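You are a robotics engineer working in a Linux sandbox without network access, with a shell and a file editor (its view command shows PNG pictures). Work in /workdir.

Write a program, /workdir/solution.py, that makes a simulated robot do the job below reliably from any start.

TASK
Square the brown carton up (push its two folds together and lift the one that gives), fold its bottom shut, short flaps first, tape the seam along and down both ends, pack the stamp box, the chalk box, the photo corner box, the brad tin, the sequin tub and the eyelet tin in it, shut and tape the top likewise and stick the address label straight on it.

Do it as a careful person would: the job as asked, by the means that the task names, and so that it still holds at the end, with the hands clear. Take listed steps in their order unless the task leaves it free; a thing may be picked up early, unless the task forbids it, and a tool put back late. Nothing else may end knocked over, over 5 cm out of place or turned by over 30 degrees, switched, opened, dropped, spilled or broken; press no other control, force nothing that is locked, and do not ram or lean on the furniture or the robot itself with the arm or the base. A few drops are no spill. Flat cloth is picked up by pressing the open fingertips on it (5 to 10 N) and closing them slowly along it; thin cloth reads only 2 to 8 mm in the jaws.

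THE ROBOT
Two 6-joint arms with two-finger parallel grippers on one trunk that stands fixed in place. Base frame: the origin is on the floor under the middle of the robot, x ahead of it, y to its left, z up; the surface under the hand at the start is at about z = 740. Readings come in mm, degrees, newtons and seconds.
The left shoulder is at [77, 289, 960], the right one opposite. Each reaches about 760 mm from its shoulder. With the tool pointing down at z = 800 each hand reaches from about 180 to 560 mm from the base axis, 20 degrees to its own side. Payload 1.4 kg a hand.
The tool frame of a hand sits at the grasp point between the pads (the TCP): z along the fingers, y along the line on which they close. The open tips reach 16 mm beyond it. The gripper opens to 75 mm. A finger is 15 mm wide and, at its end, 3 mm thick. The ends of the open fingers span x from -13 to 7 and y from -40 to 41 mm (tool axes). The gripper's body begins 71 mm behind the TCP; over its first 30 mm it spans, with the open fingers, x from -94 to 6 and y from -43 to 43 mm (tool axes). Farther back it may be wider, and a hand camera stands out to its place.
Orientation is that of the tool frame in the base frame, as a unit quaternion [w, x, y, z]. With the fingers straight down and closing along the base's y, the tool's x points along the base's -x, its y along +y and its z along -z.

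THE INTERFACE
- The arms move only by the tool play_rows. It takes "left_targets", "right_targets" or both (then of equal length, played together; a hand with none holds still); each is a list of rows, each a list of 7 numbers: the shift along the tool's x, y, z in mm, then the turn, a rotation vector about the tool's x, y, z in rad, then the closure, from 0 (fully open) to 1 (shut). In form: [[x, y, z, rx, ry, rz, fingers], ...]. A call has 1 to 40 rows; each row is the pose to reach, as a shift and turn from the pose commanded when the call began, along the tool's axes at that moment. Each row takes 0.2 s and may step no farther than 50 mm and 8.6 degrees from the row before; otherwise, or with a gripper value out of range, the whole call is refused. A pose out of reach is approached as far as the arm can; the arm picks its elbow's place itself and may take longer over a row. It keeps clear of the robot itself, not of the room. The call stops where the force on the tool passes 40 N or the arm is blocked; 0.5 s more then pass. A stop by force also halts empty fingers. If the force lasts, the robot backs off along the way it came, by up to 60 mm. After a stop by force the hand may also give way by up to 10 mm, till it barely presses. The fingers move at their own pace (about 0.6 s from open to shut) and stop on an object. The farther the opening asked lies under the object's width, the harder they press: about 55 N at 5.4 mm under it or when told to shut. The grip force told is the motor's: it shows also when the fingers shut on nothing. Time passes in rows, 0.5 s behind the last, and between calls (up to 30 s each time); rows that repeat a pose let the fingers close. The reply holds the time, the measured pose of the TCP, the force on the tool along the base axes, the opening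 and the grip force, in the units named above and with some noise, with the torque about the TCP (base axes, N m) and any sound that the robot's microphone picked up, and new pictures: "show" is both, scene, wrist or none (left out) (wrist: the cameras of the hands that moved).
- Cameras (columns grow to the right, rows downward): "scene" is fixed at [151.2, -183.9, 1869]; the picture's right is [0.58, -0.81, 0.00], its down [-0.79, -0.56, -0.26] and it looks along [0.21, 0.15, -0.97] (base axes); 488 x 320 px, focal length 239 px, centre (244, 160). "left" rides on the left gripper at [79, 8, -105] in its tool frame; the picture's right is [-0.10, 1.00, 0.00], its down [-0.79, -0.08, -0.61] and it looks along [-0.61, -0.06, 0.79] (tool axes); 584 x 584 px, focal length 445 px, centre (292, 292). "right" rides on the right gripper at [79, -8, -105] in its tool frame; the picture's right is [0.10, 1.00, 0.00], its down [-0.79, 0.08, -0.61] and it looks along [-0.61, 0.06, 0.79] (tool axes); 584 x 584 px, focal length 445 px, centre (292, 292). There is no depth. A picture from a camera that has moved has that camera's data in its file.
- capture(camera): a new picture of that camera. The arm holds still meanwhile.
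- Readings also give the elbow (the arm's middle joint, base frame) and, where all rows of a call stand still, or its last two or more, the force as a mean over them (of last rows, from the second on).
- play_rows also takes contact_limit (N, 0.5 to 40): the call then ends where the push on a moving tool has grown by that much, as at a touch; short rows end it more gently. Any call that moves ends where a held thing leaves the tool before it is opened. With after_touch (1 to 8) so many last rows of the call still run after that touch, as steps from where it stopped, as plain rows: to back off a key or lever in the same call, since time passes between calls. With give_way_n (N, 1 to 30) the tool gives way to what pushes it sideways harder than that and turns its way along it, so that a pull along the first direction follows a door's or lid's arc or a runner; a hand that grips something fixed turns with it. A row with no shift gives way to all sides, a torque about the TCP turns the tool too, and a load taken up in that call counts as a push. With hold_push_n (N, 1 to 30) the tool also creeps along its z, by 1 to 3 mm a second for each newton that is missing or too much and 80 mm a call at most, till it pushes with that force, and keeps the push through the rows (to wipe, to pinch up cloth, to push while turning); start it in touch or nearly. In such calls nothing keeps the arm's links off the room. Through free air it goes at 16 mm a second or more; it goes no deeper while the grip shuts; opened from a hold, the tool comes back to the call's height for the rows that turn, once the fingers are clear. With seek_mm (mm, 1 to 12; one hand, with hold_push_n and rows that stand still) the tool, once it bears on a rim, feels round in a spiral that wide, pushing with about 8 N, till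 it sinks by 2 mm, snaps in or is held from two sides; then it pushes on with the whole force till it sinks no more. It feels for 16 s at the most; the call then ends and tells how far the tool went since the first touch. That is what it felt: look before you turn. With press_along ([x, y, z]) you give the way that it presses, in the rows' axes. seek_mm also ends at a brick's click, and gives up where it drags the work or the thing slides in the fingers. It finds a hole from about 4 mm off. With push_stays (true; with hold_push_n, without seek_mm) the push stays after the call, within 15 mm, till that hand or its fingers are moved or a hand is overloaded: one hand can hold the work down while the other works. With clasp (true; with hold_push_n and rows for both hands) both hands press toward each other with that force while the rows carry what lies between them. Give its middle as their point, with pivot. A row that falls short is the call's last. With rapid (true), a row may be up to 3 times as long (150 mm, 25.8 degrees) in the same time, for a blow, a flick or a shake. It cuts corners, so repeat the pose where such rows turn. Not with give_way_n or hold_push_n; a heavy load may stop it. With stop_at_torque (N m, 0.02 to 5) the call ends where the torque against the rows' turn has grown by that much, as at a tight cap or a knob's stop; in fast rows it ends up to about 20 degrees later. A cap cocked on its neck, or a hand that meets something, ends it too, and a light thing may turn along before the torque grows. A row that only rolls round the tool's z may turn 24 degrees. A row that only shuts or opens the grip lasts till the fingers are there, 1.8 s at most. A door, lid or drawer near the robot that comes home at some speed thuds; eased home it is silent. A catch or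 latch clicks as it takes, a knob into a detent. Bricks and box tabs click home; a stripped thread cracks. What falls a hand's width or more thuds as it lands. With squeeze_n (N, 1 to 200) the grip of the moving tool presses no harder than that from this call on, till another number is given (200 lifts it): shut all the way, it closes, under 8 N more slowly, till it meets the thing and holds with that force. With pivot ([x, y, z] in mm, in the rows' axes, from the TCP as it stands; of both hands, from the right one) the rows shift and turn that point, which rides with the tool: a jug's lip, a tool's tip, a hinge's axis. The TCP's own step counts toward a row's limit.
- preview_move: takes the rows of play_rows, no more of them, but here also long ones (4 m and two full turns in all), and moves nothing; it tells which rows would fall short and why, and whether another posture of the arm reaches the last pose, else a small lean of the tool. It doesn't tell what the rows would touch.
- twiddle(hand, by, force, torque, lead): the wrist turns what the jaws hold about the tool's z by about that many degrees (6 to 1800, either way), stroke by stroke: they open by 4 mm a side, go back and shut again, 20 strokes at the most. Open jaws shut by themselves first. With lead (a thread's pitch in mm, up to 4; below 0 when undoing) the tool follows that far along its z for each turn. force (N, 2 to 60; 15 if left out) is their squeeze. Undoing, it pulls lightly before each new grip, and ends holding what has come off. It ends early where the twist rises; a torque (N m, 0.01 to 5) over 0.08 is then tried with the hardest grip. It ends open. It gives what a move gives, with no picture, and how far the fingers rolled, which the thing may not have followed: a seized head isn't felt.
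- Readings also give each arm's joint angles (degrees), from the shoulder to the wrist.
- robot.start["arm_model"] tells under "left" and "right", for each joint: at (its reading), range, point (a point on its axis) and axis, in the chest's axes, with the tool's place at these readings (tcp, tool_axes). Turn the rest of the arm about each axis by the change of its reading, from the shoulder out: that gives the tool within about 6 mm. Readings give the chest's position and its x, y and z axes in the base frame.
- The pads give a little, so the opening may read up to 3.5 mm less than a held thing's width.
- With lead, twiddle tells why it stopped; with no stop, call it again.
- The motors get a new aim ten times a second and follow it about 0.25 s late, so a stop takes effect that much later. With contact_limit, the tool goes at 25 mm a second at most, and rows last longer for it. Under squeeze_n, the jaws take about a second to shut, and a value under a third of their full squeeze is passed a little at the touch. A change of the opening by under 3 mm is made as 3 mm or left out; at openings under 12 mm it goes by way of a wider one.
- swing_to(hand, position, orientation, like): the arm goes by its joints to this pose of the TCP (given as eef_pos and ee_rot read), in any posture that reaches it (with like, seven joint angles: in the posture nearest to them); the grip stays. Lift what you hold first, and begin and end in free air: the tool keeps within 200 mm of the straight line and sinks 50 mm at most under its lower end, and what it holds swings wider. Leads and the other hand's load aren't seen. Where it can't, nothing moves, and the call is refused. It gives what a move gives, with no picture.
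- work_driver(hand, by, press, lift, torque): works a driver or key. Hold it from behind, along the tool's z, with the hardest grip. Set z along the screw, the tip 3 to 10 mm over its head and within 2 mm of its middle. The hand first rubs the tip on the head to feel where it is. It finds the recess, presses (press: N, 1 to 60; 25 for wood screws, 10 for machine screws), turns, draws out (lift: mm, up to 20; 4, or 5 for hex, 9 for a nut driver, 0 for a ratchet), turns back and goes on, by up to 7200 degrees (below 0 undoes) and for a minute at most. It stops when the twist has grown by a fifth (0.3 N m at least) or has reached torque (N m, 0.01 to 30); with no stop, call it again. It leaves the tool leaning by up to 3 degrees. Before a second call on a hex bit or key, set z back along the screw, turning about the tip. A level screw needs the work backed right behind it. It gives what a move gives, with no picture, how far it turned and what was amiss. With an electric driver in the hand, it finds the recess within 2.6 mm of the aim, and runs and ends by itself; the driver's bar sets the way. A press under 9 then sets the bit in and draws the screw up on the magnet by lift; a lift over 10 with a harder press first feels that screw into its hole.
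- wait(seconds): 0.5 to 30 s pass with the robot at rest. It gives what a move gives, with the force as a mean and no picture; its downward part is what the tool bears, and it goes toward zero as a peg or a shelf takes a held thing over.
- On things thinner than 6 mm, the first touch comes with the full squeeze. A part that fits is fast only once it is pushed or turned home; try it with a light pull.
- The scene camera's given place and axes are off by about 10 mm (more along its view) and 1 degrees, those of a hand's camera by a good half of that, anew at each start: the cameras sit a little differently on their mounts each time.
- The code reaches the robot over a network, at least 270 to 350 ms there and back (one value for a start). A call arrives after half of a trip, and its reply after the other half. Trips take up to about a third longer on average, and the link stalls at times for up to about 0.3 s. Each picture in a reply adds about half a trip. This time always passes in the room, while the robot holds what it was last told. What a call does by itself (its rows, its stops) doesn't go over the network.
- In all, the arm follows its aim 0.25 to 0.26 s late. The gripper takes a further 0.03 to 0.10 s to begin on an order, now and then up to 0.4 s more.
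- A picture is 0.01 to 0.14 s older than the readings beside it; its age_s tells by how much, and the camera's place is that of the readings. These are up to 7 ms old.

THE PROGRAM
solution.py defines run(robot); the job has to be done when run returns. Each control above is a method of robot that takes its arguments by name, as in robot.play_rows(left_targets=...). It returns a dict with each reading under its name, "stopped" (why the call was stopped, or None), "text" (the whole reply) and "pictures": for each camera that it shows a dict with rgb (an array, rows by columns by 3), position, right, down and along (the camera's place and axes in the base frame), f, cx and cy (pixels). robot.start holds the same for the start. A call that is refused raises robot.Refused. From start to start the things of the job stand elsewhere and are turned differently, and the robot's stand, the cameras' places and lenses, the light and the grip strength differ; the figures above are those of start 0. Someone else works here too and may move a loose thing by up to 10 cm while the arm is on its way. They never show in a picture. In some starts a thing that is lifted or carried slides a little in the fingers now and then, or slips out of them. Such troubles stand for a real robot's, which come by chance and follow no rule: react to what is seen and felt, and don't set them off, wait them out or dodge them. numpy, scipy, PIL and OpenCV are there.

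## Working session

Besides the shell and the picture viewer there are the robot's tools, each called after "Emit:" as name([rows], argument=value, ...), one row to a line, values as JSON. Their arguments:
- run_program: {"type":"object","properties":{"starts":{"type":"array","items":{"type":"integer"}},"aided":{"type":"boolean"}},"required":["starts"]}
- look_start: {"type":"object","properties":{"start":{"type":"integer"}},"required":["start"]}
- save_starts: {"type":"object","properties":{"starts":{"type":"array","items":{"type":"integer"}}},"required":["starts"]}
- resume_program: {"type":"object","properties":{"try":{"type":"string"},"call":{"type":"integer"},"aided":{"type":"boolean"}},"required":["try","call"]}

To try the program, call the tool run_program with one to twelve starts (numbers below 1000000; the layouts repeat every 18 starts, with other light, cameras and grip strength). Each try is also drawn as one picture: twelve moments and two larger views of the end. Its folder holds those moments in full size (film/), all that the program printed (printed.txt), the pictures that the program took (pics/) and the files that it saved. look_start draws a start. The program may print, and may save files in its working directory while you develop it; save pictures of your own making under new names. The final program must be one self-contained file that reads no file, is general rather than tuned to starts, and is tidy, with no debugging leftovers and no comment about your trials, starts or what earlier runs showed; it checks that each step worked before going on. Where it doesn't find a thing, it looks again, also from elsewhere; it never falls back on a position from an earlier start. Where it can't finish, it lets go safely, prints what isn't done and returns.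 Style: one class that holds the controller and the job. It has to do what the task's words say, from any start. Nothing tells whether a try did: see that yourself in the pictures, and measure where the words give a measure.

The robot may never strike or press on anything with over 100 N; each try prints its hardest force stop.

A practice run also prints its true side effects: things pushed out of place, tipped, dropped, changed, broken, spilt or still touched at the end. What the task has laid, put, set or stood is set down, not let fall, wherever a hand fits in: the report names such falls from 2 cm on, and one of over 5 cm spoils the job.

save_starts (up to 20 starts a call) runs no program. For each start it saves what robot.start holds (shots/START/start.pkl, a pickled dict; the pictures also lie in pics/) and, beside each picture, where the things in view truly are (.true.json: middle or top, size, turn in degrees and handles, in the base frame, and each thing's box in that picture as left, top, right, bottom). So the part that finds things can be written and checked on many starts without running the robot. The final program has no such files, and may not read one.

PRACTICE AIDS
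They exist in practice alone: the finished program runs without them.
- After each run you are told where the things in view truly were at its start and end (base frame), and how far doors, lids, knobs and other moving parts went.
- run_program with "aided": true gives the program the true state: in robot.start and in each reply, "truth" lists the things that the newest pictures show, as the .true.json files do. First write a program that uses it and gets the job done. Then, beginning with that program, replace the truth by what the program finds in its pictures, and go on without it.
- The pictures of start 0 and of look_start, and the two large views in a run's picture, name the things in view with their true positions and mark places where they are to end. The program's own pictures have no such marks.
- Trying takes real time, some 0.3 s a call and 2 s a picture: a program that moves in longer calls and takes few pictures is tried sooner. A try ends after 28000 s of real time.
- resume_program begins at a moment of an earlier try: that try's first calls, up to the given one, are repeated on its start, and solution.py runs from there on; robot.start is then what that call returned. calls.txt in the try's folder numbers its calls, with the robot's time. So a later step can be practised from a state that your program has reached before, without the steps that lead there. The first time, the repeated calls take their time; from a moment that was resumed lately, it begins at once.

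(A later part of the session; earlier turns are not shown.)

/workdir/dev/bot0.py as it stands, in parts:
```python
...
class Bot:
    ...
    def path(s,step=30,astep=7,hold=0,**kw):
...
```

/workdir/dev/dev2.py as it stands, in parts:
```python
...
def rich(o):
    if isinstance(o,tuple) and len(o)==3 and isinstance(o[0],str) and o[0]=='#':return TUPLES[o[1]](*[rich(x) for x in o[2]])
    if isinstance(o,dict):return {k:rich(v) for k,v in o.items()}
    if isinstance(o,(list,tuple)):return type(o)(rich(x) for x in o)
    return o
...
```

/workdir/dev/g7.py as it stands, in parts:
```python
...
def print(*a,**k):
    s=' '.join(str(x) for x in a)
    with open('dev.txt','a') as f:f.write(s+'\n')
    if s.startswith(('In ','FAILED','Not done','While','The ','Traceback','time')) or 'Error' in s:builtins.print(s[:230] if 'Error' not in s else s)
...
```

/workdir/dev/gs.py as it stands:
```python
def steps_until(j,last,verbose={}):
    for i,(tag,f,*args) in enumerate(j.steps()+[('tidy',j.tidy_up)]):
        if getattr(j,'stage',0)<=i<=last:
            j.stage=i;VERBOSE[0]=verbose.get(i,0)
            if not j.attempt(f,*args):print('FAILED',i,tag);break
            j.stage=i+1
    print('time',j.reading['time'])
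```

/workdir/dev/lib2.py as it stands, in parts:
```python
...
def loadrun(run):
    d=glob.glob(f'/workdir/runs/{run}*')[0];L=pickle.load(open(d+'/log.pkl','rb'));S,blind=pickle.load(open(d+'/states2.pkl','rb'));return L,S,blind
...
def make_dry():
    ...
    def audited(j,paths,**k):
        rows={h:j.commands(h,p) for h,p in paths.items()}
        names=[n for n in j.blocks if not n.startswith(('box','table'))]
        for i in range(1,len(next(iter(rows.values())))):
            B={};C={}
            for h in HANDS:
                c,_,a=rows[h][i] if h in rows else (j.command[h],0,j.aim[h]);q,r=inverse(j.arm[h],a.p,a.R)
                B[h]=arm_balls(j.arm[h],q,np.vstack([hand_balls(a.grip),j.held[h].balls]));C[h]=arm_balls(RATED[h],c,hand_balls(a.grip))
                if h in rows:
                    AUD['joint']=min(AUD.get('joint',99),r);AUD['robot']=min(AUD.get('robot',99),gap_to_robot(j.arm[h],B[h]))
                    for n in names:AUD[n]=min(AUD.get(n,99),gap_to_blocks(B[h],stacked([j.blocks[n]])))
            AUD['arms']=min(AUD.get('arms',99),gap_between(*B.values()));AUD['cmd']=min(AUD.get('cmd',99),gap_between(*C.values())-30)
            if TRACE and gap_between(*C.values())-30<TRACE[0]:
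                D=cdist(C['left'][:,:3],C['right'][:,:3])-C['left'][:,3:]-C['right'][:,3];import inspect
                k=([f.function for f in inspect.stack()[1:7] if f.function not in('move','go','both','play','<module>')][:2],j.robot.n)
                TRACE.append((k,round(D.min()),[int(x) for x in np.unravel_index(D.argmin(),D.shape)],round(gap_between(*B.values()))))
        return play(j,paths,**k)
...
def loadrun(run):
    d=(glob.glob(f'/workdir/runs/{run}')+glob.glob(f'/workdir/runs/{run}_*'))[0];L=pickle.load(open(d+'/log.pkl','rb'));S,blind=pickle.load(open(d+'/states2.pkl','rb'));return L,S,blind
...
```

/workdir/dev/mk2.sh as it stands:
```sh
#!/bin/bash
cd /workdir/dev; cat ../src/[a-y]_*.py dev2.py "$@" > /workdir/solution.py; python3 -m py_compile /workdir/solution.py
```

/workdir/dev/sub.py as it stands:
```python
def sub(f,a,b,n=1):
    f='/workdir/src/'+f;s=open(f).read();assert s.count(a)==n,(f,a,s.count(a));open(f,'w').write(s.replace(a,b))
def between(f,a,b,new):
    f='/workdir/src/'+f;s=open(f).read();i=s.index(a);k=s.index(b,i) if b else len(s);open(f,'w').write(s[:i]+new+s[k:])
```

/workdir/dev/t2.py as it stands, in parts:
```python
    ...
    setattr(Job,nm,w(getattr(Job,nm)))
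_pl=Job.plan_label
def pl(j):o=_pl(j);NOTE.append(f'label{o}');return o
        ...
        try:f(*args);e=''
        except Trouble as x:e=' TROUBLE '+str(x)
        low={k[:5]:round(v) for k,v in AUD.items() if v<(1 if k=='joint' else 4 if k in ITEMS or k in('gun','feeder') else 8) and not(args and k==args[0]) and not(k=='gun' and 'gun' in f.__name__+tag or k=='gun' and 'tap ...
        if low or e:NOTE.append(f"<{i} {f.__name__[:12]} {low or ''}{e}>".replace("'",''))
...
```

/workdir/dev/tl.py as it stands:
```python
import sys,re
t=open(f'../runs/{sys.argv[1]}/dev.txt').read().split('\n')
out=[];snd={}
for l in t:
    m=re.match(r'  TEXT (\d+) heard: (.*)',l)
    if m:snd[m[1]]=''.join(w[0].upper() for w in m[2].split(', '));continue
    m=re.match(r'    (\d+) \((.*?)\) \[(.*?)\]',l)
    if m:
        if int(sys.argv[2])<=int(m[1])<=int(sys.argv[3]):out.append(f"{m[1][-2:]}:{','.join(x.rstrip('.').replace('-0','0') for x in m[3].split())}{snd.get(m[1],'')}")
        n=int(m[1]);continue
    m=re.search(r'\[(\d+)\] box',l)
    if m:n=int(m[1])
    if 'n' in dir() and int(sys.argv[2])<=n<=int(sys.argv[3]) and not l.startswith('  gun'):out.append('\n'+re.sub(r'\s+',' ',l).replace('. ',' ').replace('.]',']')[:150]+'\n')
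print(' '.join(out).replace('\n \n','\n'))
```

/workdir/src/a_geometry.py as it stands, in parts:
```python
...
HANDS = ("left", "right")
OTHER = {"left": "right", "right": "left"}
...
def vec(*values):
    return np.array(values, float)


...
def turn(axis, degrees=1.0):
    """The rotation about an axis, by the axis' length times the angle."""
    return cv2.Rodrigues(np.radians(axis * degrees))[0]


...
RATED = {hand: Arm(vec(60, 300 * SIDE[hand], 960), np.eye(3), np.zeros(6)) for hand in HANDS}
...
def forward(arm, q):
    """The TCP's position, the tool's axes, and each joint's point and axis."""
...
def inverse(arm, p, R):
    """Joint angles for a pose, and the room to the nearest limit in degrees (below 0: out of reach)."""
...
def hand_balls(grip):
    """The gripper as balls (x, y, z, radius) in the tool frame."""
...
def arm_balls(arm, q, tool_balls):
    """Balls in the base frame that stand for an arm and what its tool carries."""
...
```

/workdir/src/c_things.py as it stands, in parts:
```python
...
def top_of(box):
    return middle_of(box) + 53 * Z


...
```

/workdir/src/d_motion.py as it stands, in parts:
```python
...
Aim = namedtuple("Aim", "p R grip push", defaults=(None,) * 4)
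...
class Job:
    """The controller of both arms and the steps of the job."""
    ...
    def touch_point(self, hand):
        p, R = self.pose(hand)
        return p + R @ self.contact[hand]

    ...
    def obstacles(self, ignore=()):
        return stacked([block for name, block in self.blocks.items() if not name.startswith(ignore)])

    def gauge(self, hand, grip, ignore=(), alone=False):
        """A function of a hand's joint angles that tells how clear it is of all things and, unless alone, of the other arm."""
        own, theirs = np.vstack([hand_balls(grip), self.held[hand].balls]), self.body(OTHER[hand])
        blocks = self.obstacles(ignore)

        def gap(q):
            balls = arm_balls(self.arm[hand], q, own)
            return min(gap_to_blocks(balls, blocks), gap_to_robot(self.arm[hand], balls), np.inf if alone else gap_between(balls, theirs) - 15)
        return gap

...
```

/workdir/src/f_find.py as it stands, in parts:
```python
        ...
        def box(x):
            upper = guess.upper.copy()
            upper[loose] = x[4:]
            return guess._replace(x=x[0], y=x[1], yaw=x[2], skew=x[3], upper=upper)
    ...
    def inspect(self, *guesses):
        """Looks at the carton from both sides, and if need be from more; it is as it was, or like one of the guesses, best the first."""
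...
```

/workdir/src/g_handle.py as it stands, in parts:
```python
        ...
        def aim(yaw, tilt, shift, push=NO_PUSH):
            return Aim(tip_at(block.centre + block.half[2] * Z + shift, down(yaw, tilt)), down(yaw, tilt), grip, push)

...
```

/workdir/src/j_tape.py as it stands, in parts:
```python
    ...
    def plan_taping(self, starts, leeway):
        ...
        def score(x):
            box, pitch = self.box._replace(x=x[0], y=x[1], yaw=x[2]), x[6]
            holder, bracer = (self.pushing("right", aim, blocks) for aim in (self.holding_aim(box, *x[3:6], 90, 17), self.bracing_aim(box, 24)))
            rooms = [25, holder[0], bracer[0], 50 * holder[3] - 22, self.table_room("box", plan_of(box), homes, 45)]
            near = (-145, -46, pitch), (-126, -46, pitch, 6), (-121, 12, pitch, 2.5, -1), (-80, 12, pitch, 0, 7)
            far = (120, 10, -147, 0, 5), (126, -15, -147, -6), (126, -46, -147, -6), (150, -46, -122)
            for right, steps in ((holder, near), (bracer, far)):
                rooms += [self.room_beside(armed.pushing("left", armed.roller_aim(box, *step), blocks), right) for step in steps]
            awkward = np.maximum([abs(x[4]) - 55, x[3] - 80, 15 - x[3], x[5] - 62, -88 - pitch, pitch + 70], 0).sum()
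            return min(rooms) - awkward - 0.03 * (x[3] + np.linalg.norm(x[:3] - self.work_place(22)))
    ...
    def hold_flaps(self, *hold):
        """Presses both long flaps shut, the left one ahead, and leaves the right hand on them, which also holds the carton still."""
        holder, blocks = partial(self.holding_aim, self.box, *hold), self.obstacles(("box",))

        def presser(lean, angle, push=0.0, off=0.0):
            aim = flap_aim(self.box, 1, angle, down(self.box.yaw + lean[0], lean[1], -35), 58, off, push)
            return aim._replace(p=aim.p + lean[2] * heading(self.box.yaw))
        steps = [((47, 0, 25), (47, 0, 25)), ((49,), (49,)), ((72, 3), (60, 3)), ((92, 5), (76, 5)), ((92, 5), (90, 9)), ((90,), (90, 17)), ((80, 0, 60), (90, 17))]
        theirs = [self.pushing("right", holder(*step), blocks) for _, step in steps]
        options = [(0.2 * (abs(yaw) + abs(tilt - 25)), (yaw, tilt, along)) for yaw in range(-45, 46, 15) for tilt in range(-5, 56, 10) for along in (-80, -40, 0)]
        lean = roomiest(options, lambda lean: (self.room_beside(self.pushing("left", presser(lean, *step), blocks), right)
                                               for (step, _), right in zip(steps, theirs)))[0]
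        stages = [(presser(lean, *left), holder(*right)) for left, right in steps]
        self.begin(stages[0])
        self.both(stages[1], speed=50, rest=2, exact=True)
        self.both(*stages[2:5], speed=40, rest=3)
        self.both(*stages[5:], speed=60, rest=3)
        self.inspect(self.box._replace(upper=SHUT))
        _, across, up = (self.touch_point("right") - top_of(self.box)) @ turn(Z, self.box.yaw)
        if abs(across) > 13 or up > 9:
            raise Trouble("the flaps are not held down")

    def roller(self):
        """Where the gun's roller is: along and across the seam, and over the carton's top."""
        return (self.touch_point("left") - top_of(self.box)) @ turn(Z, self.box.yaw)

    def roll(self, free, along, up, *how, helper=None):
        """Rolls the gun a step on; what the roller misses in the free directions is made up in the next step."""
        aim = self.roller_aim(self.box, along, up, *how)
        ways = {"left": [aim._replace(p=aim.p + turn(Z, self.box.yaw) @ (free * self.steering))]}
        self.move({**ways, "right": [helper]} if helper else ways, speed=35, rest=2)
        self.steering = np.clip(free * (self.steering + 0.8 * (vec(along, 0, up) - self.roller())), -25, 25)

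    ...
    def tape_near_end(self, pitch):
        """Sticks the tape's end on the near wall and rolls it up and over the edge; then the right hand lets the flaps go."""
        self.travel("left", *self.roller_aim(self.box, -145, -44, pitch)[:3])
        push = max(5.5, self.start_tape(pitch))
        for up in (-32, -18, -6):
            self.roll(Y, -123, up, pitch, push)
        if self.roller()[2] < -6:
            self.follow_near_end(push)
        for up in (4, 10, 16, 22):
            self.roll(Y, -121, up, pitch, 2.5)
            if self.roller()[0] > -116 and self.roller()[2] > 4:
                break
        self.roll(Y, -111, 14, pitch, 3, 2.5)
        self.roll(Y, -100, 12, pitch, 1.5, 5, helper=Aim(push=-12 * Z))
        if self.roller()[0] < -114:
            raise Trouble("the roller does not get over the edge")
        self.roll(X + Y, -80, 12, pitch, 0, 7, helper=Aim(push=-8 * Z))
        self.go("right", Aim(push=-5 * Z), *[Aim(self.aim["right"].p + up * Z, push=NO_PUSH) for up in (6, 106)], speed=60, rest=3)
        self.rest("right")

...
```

```bash
cd /workdir/dev; sed -i 's/                k=(\[f.function/                kk=([f.function/; s/TRACE.append((k,round/TRACE.append((kk,round/' lib2.py; export OMP_NUM_THREADS=1; (TR=-5 python3 t2.py 24 24 6 7 13 3 > /tmp/d1.txt 2>&1 &);  TR=-5 python3 t2.py 11 12 8 12 7 > /tmp/d2.txt 2>&1; sleep 15; cat /tmp/d1.txt /tmp/d2.txt | cut -c1-200
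```

```text
6 tape[441 -2 27 27 55 61 -80] r11 <24 tape_seam {cmd: -23}> 1303s cpu11
     (['travel', 'tape_near_end'], 12) (20, [0, 48], 40)
     (['hold_flaps', 'tape_seam'], 3) (7, [0, 12], 28)
7 tape[437 31 29 27 56 55 -79] r9 <24 tape_seam {cmd: -22}> 1387s cpu11
     (['roll', 'tape_near_end'], 20) (20, [0, 49], 44)
     (['roll', 'tape_near_end'], 22) (23, [0, 49], 44)
     (['roll', 'tape_near_end'], 19) (19, [0, 49], 45)
     (['roll', 'tape_near_end'], 23) (22, [0, 49], 43)
     (['travel', 'tape_near_end'], 12) (11, [0, 47], 40)
     (['roll', 'tape_near_end'], 21) (21, [0, 49], 44)
     (['hold_flaps', 'tape_seam'], 3) (8, [0, 12], 29)
     (['roll', 'tape_near_end'], 18) (23, [0, 49], 47)
     (['hold_flaps', 'tape_seam'], 4) (20, [2, 19], 10)
13 tape[432 26 31 35 55 62 -79] r11 <24 tape_seam {cmd: -22}> 1370s cpu11
     (['roll', 'tape_near_end'], 20) (24, [0, 49], 46)
     (['hold_flaps', 'tape_seam'], 4) (25, [2, 19], 14)
     (['hold_flaps', 'tape_seam'], 3) (8, [0, 12], 30)
3 tape[404 102 37 15 55 61 -88] r7 <24 tape_seam {cmd: -8} TROUBLE the left hand cannot reach [152. 378. 940.]> 1277s cpu8
     (['hold_flaps', 'tape_seam'], 4) (22, [0, 19], 28)
8 <11 fold_long_fl {cmd: -7}> tape[398  9 26 15 55 53 -82] r17 <12 tape_seam {cmd: -21}> 646s cpu15
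     (['fold_long_flaps'], 32) (23, [0, 0], 32)
     (['travel', 'begin'], 38) (9, [44, 44], 17)
12 <11 fold_long_fl {cmd: -7}> tape[397 13 26 19 55 57 -81] r15 <12 tape_seam {cmd: -16}> 651s cpu15
     (['fold_long_flaps'], 32) (23, [1, 0], 32)
     (['hold_flaps', 'tape_seam'], 41) (23, [3, 12], 39)
     (['hold_flaps', 'tape_seam'], 42) (14, [0, 19], 27)
7 <11 fold_long_fl {cmd: -10}> tape[397 11 24 16 55 56 -81] r15 <12 tape_seam {cmd: -13}> 705s cpu16
     (['travel', 'face'], 98) (21, [44, 44], 37)
     (['hold_flaps', 'tape_seam'], 41) (17, [1, 12], 28)
     (['fold_long_flaps'], 33) (24, [0, 0], 29)
     (['fold_long_flaps'], 32) (20, [0, 0], 32)
     (['fold_long_flaps'], 31) (25, [0, 0], 47)
```

```bash
cd /workdir/dev; cat > sc4.py <<'E'
exec(open('lib2.py').read())
import os
best={}
grp=lambda i:'tip' if i in(0,12) else 'fing' if i<24 else 'body' if i<37 else 'cam' if i<43 else 'wrist' if i<46 else f'f{i}' if i<53 else 'up'
G=[grp(i) for i in range(57)];names=sorted(set(G));idx={g:[i for i in range(57) if G[i]==g] for g in names}
for d in sorted(glob.glob('/workdir/runs/1[01][0-9]_*')):
    if not os.path.exists(d+'/states2.pkl') or int(os.path.basename(d)[:3])<106:continue
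    run=os.path.basename(d);L,S,_=loadrun(run);r=dict(L['log'][0][2]);drift=False
    for n,l in enumerate(L['log'][1:],1):
        key=(round(r['time'],1),)+tuple(np.round(r['left_eef_pos']))+tuple(np.round(r['right_eef_pos']));r.update(l[2])
        if l[0]!='play_rows' or l[2]['stopped'] or 'out of reach' in l[2]['text'] or key not in S:continue
        st=rich(pickle.loads(S[key]));rows={}
        for h in HANDS:
            p0,R0=forward(RATED[h],st['command'][h])[:2]
            rows[h]=[(inverse(RATED[h],p0+R0@x[:3],R0@Rotation.from_rotvec(x[3:6]).as_matrix())[0],round(x[6],1)) for x in np.array(l[1][h+'_targets'])[::-2]] if h+'_targets' in l[1] else [(st['command'][h],round(st['aim'][h].grip,1))]
        for i in range(max(map(len,rows.values()))):
            a,b=[arm_balls(RATED[h],rows[h][min(i,len(rows[h])-1)][0],hand_balls(rows[h][min(i,len(rows[h])-1)][1])) for h in HANDS]
            D=cdist(a[:,:3],b[:,:3])-a[:,3:]-b[:,3]
            if D.min()>30:continue
            for i1,i2 in np.argwhere(D<30):
                k=tuple(sorted((G[i1],G[i2])))
                if D[i1,i2]<best.get(k,(99,))[0]:best[k]=(round(D[i1,i2]),run,n)
for k,v in sorted(best.items(),key=lambda x:x[1]):print(k,v)
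E
python3 sc4.py
```

```text
('f49', 'tip') (-1, '109_start0', 113)
('fing', 'tip') (2, '111_start0', 3)
('f48', 'tip') (4, '109_start0', 114)
('body', 'tip') (9, '111_start0', 4)
('f49', 'fing') (10, '109_start0', 113)
('f48', 'fing') (12, '109_start0', 114)
('fing', 'fing') (13, '111_start0', 3)
('f50', 'tip') (14, '114_start2', 398)
('wrist', 'wrist') (14, '116_start9', 172)
('body', 'wrist') (15, '116_start7', 615)
('f51', 'tip') (18, '114_start2', 397)
('body', 'fing') (18, '116_start9', 172)
('tip', 'tip') (19, '116_start7', 258)
('f50', 'fing') (25, '114_start2', 397)
('f52', 'tip') (25, '114_start4', 236)
('f47', 'tip') (26, '114_start6', 215)
('body', 'body') (26, '116_start7', 258)
('fing', 'wrist') (28, '116_start7', 615)
('f51', 'fing') (29, '114_start2', 397)
```

```bash
cd /workdir/dev; python3 - <<'E'
from sub import *
sub('d_motion.py','''        blocks = self.obstacles(ignore)

        def gap(q):''','''        if self.aim[OTHER[hand]].push.any():
            theirs = np.vstack([theirs, arm_balls(RATED[OTHER[hand]], self.command[OTHER[hand]], hand_balls(0.0))])
        blocks = self.obstacles(ignore)

        def gap(q):''')
sub('j_tape.py',"(-126, -46, pitch, 6), (-121, 12, pitch, 2.5, -1), (-80, 12, pitch, 0, 7)","(-124, -46, pitch, 6.5), (-121, 12, pitch, 2.5), (-111, 14, pitch, 3, 2.5), (-80, 12, pitch, 0, 7)")
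sub('j_tape.py',"for along in (-80, -40, 0)]","for along in (-90, -50, 90)]")
s=open('t2.py').read()
s=s.replace("_pl=Job.plan_label","""_rm=roomiest
def roomiest(o,r,*a):
    import inspect
    x=_rm(o,r,*a)
    if inspect.stack()[1].function=='hold_flaps':NOTE.append(f'press{x[0]}r{x[1]:.0f}')
    return x
_pl=Job.plan_label""").replace("except Trouble as x:e=' TROUBLE '+str(x)","except Trouble as x:\n            e=' TROUBLE '+str(x)+str([t.name for t in traceback.extract_tb(x.__traceback__)][1:-2])")
open('t2.py','w').write(s)
E
export OMP_NUM_THREADS=1; (TR=-10 python3 t2.py 22 24 6 7 13 3 9 > /tmp/d1.txt 2>&1 &);  TR=-10 python3 t2.py 10 12 8 12 7 9 > /tmp/d2.txt 2>&1; sleep 45; cat /tmp/d1.txt /tmp/d2.txt | cut -c1-330
```

```text
6 tape[435 26 28 27 55 62 -83] r11 <22 fold_short_f {cmd: 0}> <23 fold_long_fl {cmd: -7}> tape[435 26 28 21 55 62 -83] r11 press(0, 25, 90)r30 <24 tape_seam {cmd: -2}> 1303s cpu32
7 tape[433 31 25 37 55 59 -85] r8 <22 fold_short_f {cmd: -9}> <23 fold_long_fl {cmd: -5}> tape[433 31 25 15 55 61 -85] r9 press(0, 25, 90)r30 <24 tape_seam {cmd: 4}> 1399s cpu36
13 tape[428 30 29 33 55 60 -85] r9 <22 fold_short_f {cmd: -1}> <23 fold_long_fl {cmd: -7}> tape[428 30 29 34 55 62 -85] r9 press(0, 25, 90)r30 <24 tape_seam {cmd: 0}> 1364s cpu33
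3 tape[405 99 37 16 55 59 -87] r6 <22 fold_short_f {cmd: 5}> <23 fold_long_fl {cmd: 2}> tape[405 99 37 15 55 60 -87] r7 press(0, 25, 90)r30 <24 tape_seam {cmd: 1}> 1396s cpu32
9 tape[411 82 36 58 55 62 -84] r3 <22 fold_short_f {cmd: -3}> <23 fold_long_fl {cmd: -21}> tape[411 82 36 15 55 62 -83] r3 press(0, 25, 90)r30 <24 tape_seam {robot: 6, cmd: -4}> 1331s cpu32
     (['travel', 'face'], 31) (9, [44, 44], 42)
8 tape[396 11 27 18 55 54 -82] r17 <10 fold_short_f {cmd: 4}> <11 fold_long_fl {cmd: -7}> tape[396 11 27 16 55 53 -82] r17 press(0, 25, 90)r30 643s cpu37
12 tape[401 10 25 15 54 55 -81] r15 <10 fold_short_f {cmd: -5}> <11 fold_long_fl {cmd: -7}> tape[401 10 25 16 55 55 -85] r15 press(0, 25, 90)r30 <12 tape_seam {cmd: 3}> 652s cpu37
7 tape[394 11 25 23 55 59 -81] r15 <10 fold_short_f {cmd: -8}> <11 fold_long_fl {cmd: -11}> tape[394 11 25 20 55 59 -81] r15 press(0, 25, 90)r30 <12 tape_seam {cmd: 7}> 707s cpu36
     (['fold_long_flaps'], 65) (19, [0, 0], 32)
9 tape[395 15 26 22 55 60 -81] r15 <10 fold_short_f {cmd: -6}> <11 fold_long_fl {cmd: -6}> tape[395 15 26 22 55 59 -81] r15 press(0, 25, 90)r30 <12 tape_seam {cmd: -7}> 652s cpu35
```

```bash
cd /workdir/dev; grep -n "^fold_long\|^tape_seam" ../runs/116_start1/dev.txt; cat > g8.py <<'E'
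_hf=Job.hold_flaps
def hf(j,*a):
    try:_hf(j,*a)
    finally:print('  held',(j.touch_point('right')-top_of(j.box))@turn(Z,j.box.yaw),vec(*a),'place',j.taping_place)
Job.hold_flaps=hf
E
cat g8.py >> g7.py; cat > g8.py <<'E'
def experiment(j):
    j.grasps=0;steps_until(j,12)
E
./mk2.sh gs.py g7.py g8.py
```

```text
46:fold_long_flaps 245-290
140:tape_seam 290-471
```

Emit:
resume_program(try="116_start1", call=290, aided=true)

```text
start 1: the program ran to its end; ended at 1233 s after 157 calls; force stops 0; side effects: none; picture: runs/122_start1/film.png
truly, at the start (base frame, mm): brown carton middle [325.0, 70.0, 743.0], turned -90.0 degrees; stamp box middle [219.0, -313.0, 755.0], turned 95.0 degrees; brown carton inside top [280.0, 70.0, 825.0], turned -90.0 degrees; chalk box middle [358.0, -280.0, 751.0], turned -110.0 degrees; photo corner box middle [498.0, -302.0, 757.0], turned 98.0 degrees; brad tin middle [348.0, -384.0, 752.0], turned -78.0 degrees; sequin tub middle [362.0, -471.0, 759.0], turned 23.0 degrees; eyelet tin middle [542.0, 438.0, 755.0], turned 54.0 degrees; address label middle [445.0, -408.0, 815.0], turned -90.0 degrees; brown carton front bottom flap middle [234.0, 70.0, 743.0], turned to 0.0 degrees (shut 90.0, open 0.0); brown carton left bottom flap middle [238.0, 100.0, 750.0], turned to 0.0 degrees (shut 90.0, open 0.0); brown carton left wall middle [325.0, 100.0, 750.0], turned to 2.0 degrees (shut 90.0, open 0.0); brown carton back bottom flap middle [234.0, -90.0, 753.0], turned to 0.0 degrees (shut 90.0, open 0.0); brown carton back wall middle [325.0, -90.0, 753.0], turned to 178.0 degrees (shut 90.0, open 0.0); label feeder middle [471.0, -408.0, 777.0], turned -90.0 degrees; brown carton left top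 flap middle [412.0, 100.0, 750.0], turned to 0.0 degrees (shut 90.0, open 0.0)
truly, at the end (base frame, mm): brown carton middle [434.0, -33.0, 873.0], turned 32.0 degrees; stamp box middle [219.0, -313.0, 755.0], turned 95.0 degrees; brown carton inside top [391.0, 36.0, 918.0], turned 32.0 degrees; chalk box middle [358.0, -280.0, 751.0], turned -110.0 degrees; photo corner box middle [498.0, -302.0, 757.0], turned 98.0 degrees; brad tin middle [348.0, -384.0, 752.0], turned -78.0 degrees; sequin tub middle [362.0, -471.0, 759.0], turned 23.0 degrees; eyelet tin middle [542.0, 438.0, 755.0], turned 54.0 degrees; address label middle [445.0, -408.0, 815.0], turned -90.0 degrees; brown carton right bottom flap middle [453.0, 77.0, 918.0], turned to 91.9 degrees (shut 90.0, open 0.0); brown carton right wall middle [488.0, 97.0, 873.0], turned to 87.6 degrees (shut 90.0, open 0.0); brown carton left bottom flap middle [334.0, -2.0, 917.0], turned to 93.8 degrees (shut 90.0, open 0.0); brown carton back bottom flap middle [374.0, 74.0, 923.0], turned to 90.2 degrees (shut 90.0, open 0.0); brown carton left wall middle [299.0, -22.0, 873.0], turned to 87.6 degrees (shut 90.0, open 0.0); brown carton back wall middle [352.0, 108.0, 873.0], turned to 92.4 degrees (shut 90.0, open 0.0); brown carton front bottom flap middle [413.0, 1.0, 924.0], turned to 90.1 degrees (shut 90.0, open 0.0)
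truly, parts that move: brown carton front bottom flap turns from 90 (shut) to 0 (open) degrees: 0 at the start, -2.7 to 90.4 on the way, 90.1 at the end; brown carton left bottom flap turns from 90 (shut) to 0 (open) degrees: 0 at the start, 0 to 155.3 on the way, 93.8 at the end; brown carton left wall turns from 90 (shut) to 0 (open) degrees: 2 at the start, 2 to 135 on the way, 87.6 at the end; brown carton back bottom flap turns from 90 (shut) to 0 (open) degrees: 0 at the start, -1.8 to 90.4 on the way, 90.2 at the end; brown carton back wall turns from 90 (shut) to 0 (open) degrees: 178 at the start, 45 to 178 on the way, 92.4 at the end; brown carton left top flap turns from 90 (shut) to 0 (open) degrees: 0 at the start, 0 to 1.5 on the way, 0.8 at the end; brown carton front top flap turns from 90 (shut) to 0 (open) degrees: 0 at the start, -0.1 to 2.2 on the way, 1 at the end; brown carton back top flap turns from 90 (shut) to 0 (open) degrees: 0 at the start, -1.4 to 2 on the way, 0.4 at the end
In tape_seam, the tape has a gap.
time 1232.7
```

```bash
cd /workdir/dev; grep -v "TEXT.*heard" ../runs/122_start1/dev.txt | grep -v "^    [0-9]" | cut -c1-170; python3 tl.py 122_start1 1 157 | cut -c1-1500
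```

```text
state 1.0 /workdir/runs/116_start1/states2.pkl
  [11] box [384.  14.  28.  89.] [90. 90. 90. 90.] q0.98 err[ 2.7 -1.2 -1. ] -1.0 W88/92 B94/92/90/90 T-/-/-/-
  held [18.6 -1.7  0.2] [22.1 54.8 59.6] place [374.2  12.9  28.6]
  gun -131 handle [ 1.4  1.6 -2.6] middle [ 1.6 -0.3 -2.5] tilt 91
  boxoff -131 [-1.9  2.3  1. ] 1.0
  gun -80 handle [-1.7 -0.9 -3. ] middle [-1.6 -2.2 -4.3] tilt 90
  boxoff -80 [-2.1  3.2  1. ] 1.0
  gun 80 handle [-2.   3.8  0.5] middle [-1.8  2.7 -0.3] tilt 90
  boxoff 80 [-2.1  3.2  1. ] 1.0
  [71] box [387.  26.  30.  88.] [90. 90. 90. 90.] q0.97 err[ 1.5 -2.3 -1. ] -0.7 W88/92 B94/92/90/90 T1/0/1/0
  bare 12
In tape_seam, the tape has a gap.
  [86] box [387.  25.  30.  88.] [90. 90. 90. 90.] q0.97 err[ 0.3 -3.6 -1. ] -1.4 W88/92 B94/92/90/90 T1/-/-/0
  [95] box [390.  26.  30.  89.] [90. 90. 90. 90.] q0.99 err[ 3.1 -1.5 -1. ] -0.4 W88/92 B94/92/90/90 T-/0/2/-
  held [18.7  0.4  0.2] [24.5 55.  59.6] place [374.2  12.9  28.6]
  gun -131 handle [-1.9  1.6 -2.2] middle [-1.5  0.2 -5.5] tilt 91
  boxoff -131 [-2.   2.8  1. ] 0.4
  gun -80 handle [-3.6 -0.7 -2.3] middle [-3.4 -1.4 -6.1] tilt 91
  boxoff -80 [-3.1  2.8  1. ] 0.4
  gun 80 handle [-4.1  4.   0.8] middle [-3.8  2.9 -1. ] tilt 91
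  boxoff 80 [-1.7  3.2  1. ] 0.4
  [153] box [395.  36.  32.  88.] [90. 90. 90. 90.] q0.98 err[ 2.3 -1.8 -1. ] 0.2 W88/92 B94/92/90/90 T1/0/1/0
  bare 0
tape_seam 0-157
time 1232.7

 [11] box [384 14 28 89] [90 90 90 90] q0.98 err[ 2.7 -1.2 -1 ] -1.0 W88/92 B94/92/90/90 T-/-/-/-
 held [18.6 -1.7 0.2] [22.1 54.8 59.6] place [374.2 12.9 28.6]
 22:-132,-4,-44 
 boxoff -131 [-1.9 2.3 1 ] 1.0
 24:-125,-1,-45 25:-123,0,-45R 26:-121,6,-42 27:-121,2,-27R 28:-121,1,-18 29:-124,-5,-4R 30:-110,-4,13 31:-83,7,12 32:-79,3,10SR 33:-75,-3,9 
 boxoff -80 [-2.1 3.2 1 ] 1.0
 37:-71,-6,11 38:-43,0,10RR 39:-23,1,10R 40:1,0,11R 41:21,1,10R 42:40,0,10R 43:62,1,9R 44:79,0,8R 
 boxoff 80 [-2.1 3.2 1 ] 1.0
 47:95,-2,8R 48:107,-1,7 49:110,0,7 50:116,0,7 51:133,1,-21 52:126,-2,-18 53:123,-2,-22R 54:122,1,-25 55:123,0,-29 56:123,1,-41R 57:124,0,-43 58:124,-1,-47 59:124,-1,-48 60:124,1,-47S 
 [71] box [387 26 30 88] [90 90 90 90] q0.97 err[ 1.5 -2.3 -1 ] -0.7 W88/92 B94/92/90/90 T1/0/1/0
 bare 12
In tape_seam, the tape has a gap.
 [86] box [387 25 30 88] [90 90 90 90] q0.97 err[ 0.3 -3.6 -1 ] -1.4 W88/92 B94/92/90/90 T1/-/-/0
 [95] box [390 26 30 89] [90 90 90 90] q0.99 err[ 3.1 -1.5 -1 ] -0.4 W88/92 B94/92/90/90 T-/0/2/-
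 held [18.7 0.4 0.2] [24.5 55 59.6] place [374.2 12.9 28.6]
 06:-132,-1,-49 
 boxoff -131 [-2 2.8 1 ] 0.4
 08:-124,-1,-47R 09:-121,2,-43 10:-121,1,-31R 11:-121,-1,-17R 12:-124,-3,-6 13:-116,-5,9 14:-85,8,10R 15:-83,6,9R 16:-78,-4,8R 
 boxoff -80 [-3.1 2.8 1 ] 0.4
 20:-68,-2,9 21:-41,1,8R 22:-23,1,9R 23:4,1,9R 24:16,1,9R 25:41,2,9R 26:60,2,8R 27:83,-2,7R 
 boxoff 80 [-1.7 3.2 1 ] 0.4
 30:93,-2,7R 31:107,0,7 32:110,0,6 33:129,1,-20 34:124,9,-17 35:120,3,-17R 36:121,0,-24R 37:121,0,-32 38:121,-2,-43R 39:122,-2,-44 40:122,-2,-48 41:123,1,-47 42:123,1,-44S 
 [153] box [395 36 32 88] [90 90 90 90] q0.98 err[ 2.3 -1.8 -1 ] 0.2 W88/92 B94/92/90/90 T1/0/1/0
 bare 0
tape_seam 0-157
time 1232.7
```

```bash
cd /workdir/dev; python3 - <<'E'
from sub import *
between('j_tape.py','        for up in (4, 10, 16, 22):','        if self.roller()[0] < -114:','''        for along, up in ((-121, 4), (-121, 10), (-121, 16), (-118, 19), (-114, 20), (-110, 20)):
            self.roll(Y, along, up, pitch, 2.5)
            if self.roller()[0] > -113 and self.roller()[2] > 4:
                break
        self.roll(Y, -105, 12, pitch, 1, 5, helper=Aim(push=-12 * Z))
''')
sub('j_tape.py',"(-121, 12, pitch, 2.5), (-111, 14, pitch, 3, 2.5), (-80","(-114, 16, pitch, 2.5), (-80")
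E
./mk2.sh gs.py g7.py; free -m | head -2
```

```text
               total        used        free      shared  buff/cache   available
Mem:            3984         339        3673          13         191        3645
```

Emit:
run_program(starts=[1,2,3,5,9,10,11,12,13,14,15], aided=true)

```text
start 1: the program ran to its end; ended at 1926 s after 728 calls; force stops 0; side effects: none; picture: runs/123_start1/film.png
truly, at the start (base frame, mm): brown carton middle [325.0, 70.0, 743.0], turned -90.0 degrees; stamp box middle [219.0, -313.0, 755.0], turned 95.0 degrees; brown carton inside top [280.0, 70.0, 825.0], turned -90.0 degrees; chalk box middle [358.0, -280.0, 751.0], turned -110.0 degrees; photo corner box middle [498.0, -302.0, 757.0], turned 98.0 degrees; brad tin middle [348.0, -384.0, 752.0], turned -78.0 degrees; sequin tub middle [362.0, -471.0, 759.0], turned 23.0 degrees; eyelet tin middle [542.0, 438.0, 755.0], turned 54.0 degrees; address label middle [445.0, -408.0, 815.0], turned -90.0 degrees; brown carton front bottom flap middle [234.0, 70.0, 743.0], turned to 0.0 degrees (shut 90.0, open 0.0); brown carton left bottom flap middle [238.0, 100.0, 750.0], turned to 0.0 degrees (shut 90.0, open 0.0); brown carton left wall middle [325.0, 100.0, 750.0], turned to 2.0 degrees (shut 90.0, open 0.0); brown carton back bottom flap middle [234.0, -90.0, 753.0], turned to 0.0 degrees (shut 90.0, open 0.0); brown carton back wall middle [325.0, -90.0, 753.0], turned to 178.0 degrees (shut 90.0, open 0.0); label feeder middle [471.0, -408.0, 777.0], turned -90.0 degrees; brown carton left top flap middle [412.0, 100.0, 750.0], turned to 0.0 degrees (shut 90.0, open 0.0)
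truly, at the end (base frame, mm): brown carton middle [361.0, 140.0, 794.0], turned 38.0 degrees; address label middle [436.0, 49.0, 846.0], turned -53.0 degrees; red tape gun middle [366.0, 280.0, 769.0], turned 0.0 degrees; brown carton front top flap middle [386.0, 108.0, 844.0], turned to 90.1 degrees (shut 90.0, open 0.0); label feeder middle [471.0, -408.0, 777.0], turned -90.0 degrees; brown carton right top flap middle [468.0, 119.0, 841.0], turned to 89.9 degrees (shut 90.0, open 0.0); brown carton right wall middle [500.0, 144.0, 794.0], turned to 89.7 degrees (shut 90.0, open 0.0); brown carton back top flap middle [437.0, 43.0, 844.0], turned to 90.2 degrees (shut 90.0, open 0.0)
truly, parts that move: brown carton front bottom flap turns from 90 (shut) to 0 (open) degrees: 0 at the start, -3.9 to 90.4 on the way, 90 at the end; brown carton left bottom flap turns from 90 (shut) to 0 (open) degrees: 0 at the start, -0.2 to 154.3 on the way, 89.7 at the end; brown carton left wall turns from 90 (shut) to 0 (open) degrees: 2 at the start, 2 to 135 on the way, 89.7 at the end; brown carton back bottom flap turns from 90 (shut) to 0 (open) degrees: 0 at the start, -3.2 to 90.3 on the way, 90 at the end; brown carton back wall turns from 90 (shut) to 0 (open) degrees: 178 at the start, 45 to 178 on the way, 90.3 at the end; brown carton left top flap turns from 90 (shut) to 0 (open) degrees: 0 at the start, -0.1 to 139 on the way, 89.9 at the end; brown carton front top flap turns from 90 (shut) to 0 (open) degrees: 0 at the start, -0.8 to 90.3 on the way, 90.1 at the end; brown carton back top flap turns from 90 (shut) to 0 (open) degrees: 0 at the start, -0.4 to 90.3 on the way, 90.2 at the end
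In tape_seam, the tape has a gap.
time 1925.5

start 2: the program ran to its end; ended at 1080 s after 418 calls; force stops 0; side effects: none; picture: runs/123_start2/film.png
truly, at the start (base frame, mm): brown carton middle [313.0, 27.0, 743.0], turned -100.0 degrees; brown carton inside top [269.0, 35.0, 825.0], turned -100.0 degrees; chalk box middle [492.0, -150.0, 752.0], turned 15.0 degrees; photo corner box middle [266.0, -284.0, 757.0], turned -134.0 degrees; brad tin middle [214.0, -496.0, 752.0], turned 18.0 degrees; sequin tub middle [471.0, -332.0, 759.0], turned 52.0 degrees; eyelet tin middle [498.0, 423.0, 755.0], turned -52.0 degrees; address label middle [412.0, -466.0, 815.0], turned -69.0 degrees; brown carton left wall middle [318.0, 57.0, 750.0], turned to 2.0 degrees (shut 90.0, open 0.0); brown carton left bottom flap middle [232.0, 73.0, 750.0], turned to 0.0 degrees (shut 90.0, open 0.0); brown carton front bottom flap middle [223.0, 44.0, 743.0], turned to 0.0 degrees (shut 90.0, open 0.0); brown carton left top flap middle [404.0, 41.0, 750.0], turned to 0.0 degrees (shut 90.0, open 0.0); brown carton front top flap middle [403.0, 11.0, 743.0], turned to 0.0 degrees (shut 90.0, open 0.0); brown carton back wall middle [284.0, -130.0, 753.0], turned to 178.0 degrees (shut 90.0, open 0.0); brown carton back bottom flap middle [194.0, -114.0, 753.0], turned to 0.0 degrees (shut 90.0, open 0.0); brown carton right wall middle [279.0, -160.0, 746.0], turned to 2.0 degrees (shut 90.0, open 0.0)
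truly, at the end (base frame, mm): brown carton middle [326.0, -32.0, 794.0], turned 120.0 degrees; stamp box middle [204.0, -378.0, 755.0], turned -36.0 degrees; brown carton inside top [396.0, 9.0, 749.0], turned 120.0 degrees; chalk box middle [357.0, -329.0, 751.0], turned 1.0 degrees; photo corner box middle [543.0, -327.0, 757.0], turned 91.0 degrees; brad tin middle [214.0, -496.0, 752.0], turned 18.0 degrees; sequin tub middle [471.0, -332.0, 759.0], turned 52.0 degrees; eyelet tin middle [498.0, 423.0, 755.0], turned -52.0 degrees; address label middle [412.0, -466.0, 815.0], turned -69.0 degrees; brown carton right top flap middle [339.0, 108.0, 881.0], turned to 1.1 degrees (shut 90.0, open 0.0); red tape gun middle [403.0, 290.0, 769.0], turned 3.0 degrees; label feeder middle [436.0, -457.0, 777.0], turned -69.0 degrees; brown carton right wall middle [338.0, 108.0, 794.0], turned to 87.6 degrees (shut 90.0, open 0.0); brown carton front top flap middle [327.0, -32.0, 885.0], turned to 1.0 degrees (shut 90.0, open 0.0); brown carton left top flap middle [451.0, -84.0, 881.0], turned to 0.9 degrees (shut 90.0, open 0.0); brown carton back top flap middle [464.0, 56.0, 885.0], turned to 0.4 degrees (shut 90.0, open 0.0)
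truly, parts that move: brown carton left wall turns from 90 (shut) to 0 (open) degrees: 2 at the start, 2 to 135 on the way, 87.6 at the end; brown carton left bottom flap turns from 90 (shut) to 0 (open) degrees: 0 at the start, 0 to 154 on the way, 90.5 at the end; brown carton front bottom flap turns from 90 (shut) to 0 (open) degrees: 0 at the start, -4.3 to 90.3 on the way, 90.2 at the end; brown carton left top flap turns from 90 (shut) to 0 (open) degrees: 0 at the start, 0 to 3.7 on the way, 0.9 at the end; brown carton front top flap turns from 90 (shut) to 0 (open) degrees: 0 at the start, -0.4 to 2.9 on the way, 1 at the end; brown carton back wall turns from 90 (shut) to 0 (open) degrees: 178 at the start, 45 to 178 on the way, 92.4 at the end; brown carton back bottom flap turns from 90 (shut) to 0 (open) degrees: 0 at the start, -4.9 to 90.3 on the way, 90 at the end; brown carton right wall turns from 90 (shut) to 0 (open) degrees: 2 at the start, 2 to 135 on the way, 87.6 at the end
In pack, a move was stopped (a pose was out of reach).
In pack, a move was stopped (a pose was out of reach).
In pack, a move was stopped (a pose was out of reach).
In pack, a move was stopped (a pose was out of reach).
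In pack, a move was stopped (a pose was out of reach).
FAILED 15 packing the stamp box
time 1041.0

start 3: the program ran to its end; ended at 2273 s after 835 calls; force stops 0; side effects: none; picture: runs/123_start3/film.png
truly, at the start (base frame, mm): brown carton middle [294.0, 114.0, 743.0], turned -80.0 degrees; stamp box middle [389.0, -346.0, 755.0], turned -177.0 degrees; brown carton inside top [250.0, 106.0, 825.0], turned -80.0 degrees; chalk box middle [588.0, -211.0, 751.0], turned -75.0 degrees; photo corner box middle [292.0, -281.0, 757.0], turned -161.0 degrees; brad tin middle [242.0, -440.0, 752.0], turned 110.0 degrees; sequin tub middle [332.0, -457.0, 759.0], turned 123.0 degrees; eyelet tin middle [638.0, 382.0, 755.0], turned 112.0 degrees; address label middle [489.0, -401.0, 815.0], turned -88.0 degrees; brown carton back wall middle [321.0, -44.0, 753.0], turned to 178.0 degrees (shut 90.0, open 0.0); brown carton back bottom flap middle [231.0, -59.0, 753.0], turned to 0.0 degrees (shut 90.0, open 0.0); brown carton front bottom flap middle [204.0, 98.0, 743.0], turned to 0.0 degrees (shut 90.0, open 0.0); brown carton left wall middle [289.0, 144.0, 750.0], turned to 2.0 degrees (shut 90.0, open 0.0); brown carton left bottom flap middle [203.0, 129.0, 750.0], turned to 0.0 degrees (shut 90.0, open 0.0); brown carton right wall middle [327.0, -74.0, 746.0], turned to 2.0 degrees (shut 90.0, open 0.0); brown carton back top flap middle [411.0, -28.0, 753.0], turned to 0.0 degrees (shut 90.0, open 0.0)
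truly, at the end (base frame, mm): brown carton middle [361.0, 167.0, 794.0], turned 39.0 degrees; address label middle [489.0, -401.0, 815.0], turned -88.0 degrees; brown carton back top flap middle [439.0, 72.0, 844.0], turned to 90.1 degrees (shut 90.0, open 0.0); brown carton front top flap middle [387.0, 135.0, 844.0], turned to 90.3 degrees (shut 90.0, open 0.0); brown carton right top flap middle [468.0, 148.0, 841.0], turned to 90.0 degrees (shut 90.0, open 0.0); brown carton left top flap middle [357.0, 59.0, 841.0], turned to 90.0 degrees (shut 90.0, open 0.0); brown carton back wall middle [464.0, 40.0, 794.0], turned to 90.2 degrees (shut 90.0, open 0.0); brown carton right wall middle [500.0, 173.0, 794.0], turned to 89.8 degrees (shut 90.0, open 0.0); brown carton left wall middle [326.0, 33.0, 794.0], turned to 89.8 degrees (shut 90.0, open 0.0); carton leaflet middle [682.0, 90.0, 873.0], turned -93.0 degrees; red tape gun middle [471.0, 496.0, 769.0], turned 106.0 degrees
truly, parts that move: brown carton back wall turns from 90 (shut) to 0 (open) degrees: 178 at the start, 45 to 178 on the way, 90.2 at the end; brown carton back bottom flap turns from 90 (shut) to 0 (open) degrees: 0 at the start, -0.7 to 90.3 on the way, 90 at the end; brown carton front bottom flap turns from 90 (shut) to 0 (open) degrees: 0 at the start, -1.5 to 90.3 on the way, 90 at the end; brown carton left wall turns from 90 (shut) to 0 (open) degrees: 2 at the start, 2 to 135 on the way, 89.8 at the end; brown carton left bottom flap turns from 90 (shut) to 0 (open) degrees: 0 at the start, -0.5 to 148.2 on the way, 89.7 at the end; brown carton right wall turns from 90 (shut) to 0 (open) degrees: 2 at the start, 2 to 135 on the way, 89.8 at the end; brown carton back top flap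 turns from 90 (shut) to 0 (open) degrees: 0 at the start, -0.6 to 90.3 on the way, 90.1 at the end; brown carton left top flap turns from 90 (shut) to 0 (open) degrees: 0 at the start, -0.3 to 139 on the way, 90 at the end
In stand_up, the carton is not as it should be.
In stand_up, the carton is not as it should be.
In tape_seam, a move was stopped (a pose was out of reach).
In tape_seam, a move was stopped (stopped in row 22 (left hand): the held thing left the tool; the commanded pose is now the measured one).
In tape_seam, the left hand finds no way to [ 305. -225.  801.].
In tape_seam, the left hand finds no way to [ 289. -226.  790.].
In tape_seam, the left hand finds no way to [ 321. -244.  827.].
FAILED 24 taping the top
time 2270.6
Traceback (most recent call last):
  File "solution.py", line 2184, in run
  File "solution.py", line 2264, in experiment
  File "solution.py", line 2207, in attempt
  File "solution.py", line 2095, in attempt
  File "solution.py", line 2108, in tidy_up
KeyError: 'gun'

start 5: the program ran to its end; ended at 291 s after 146 calls; force stops 0; side effects: swap corners is still touched; picture: runs/123_start5/film.png
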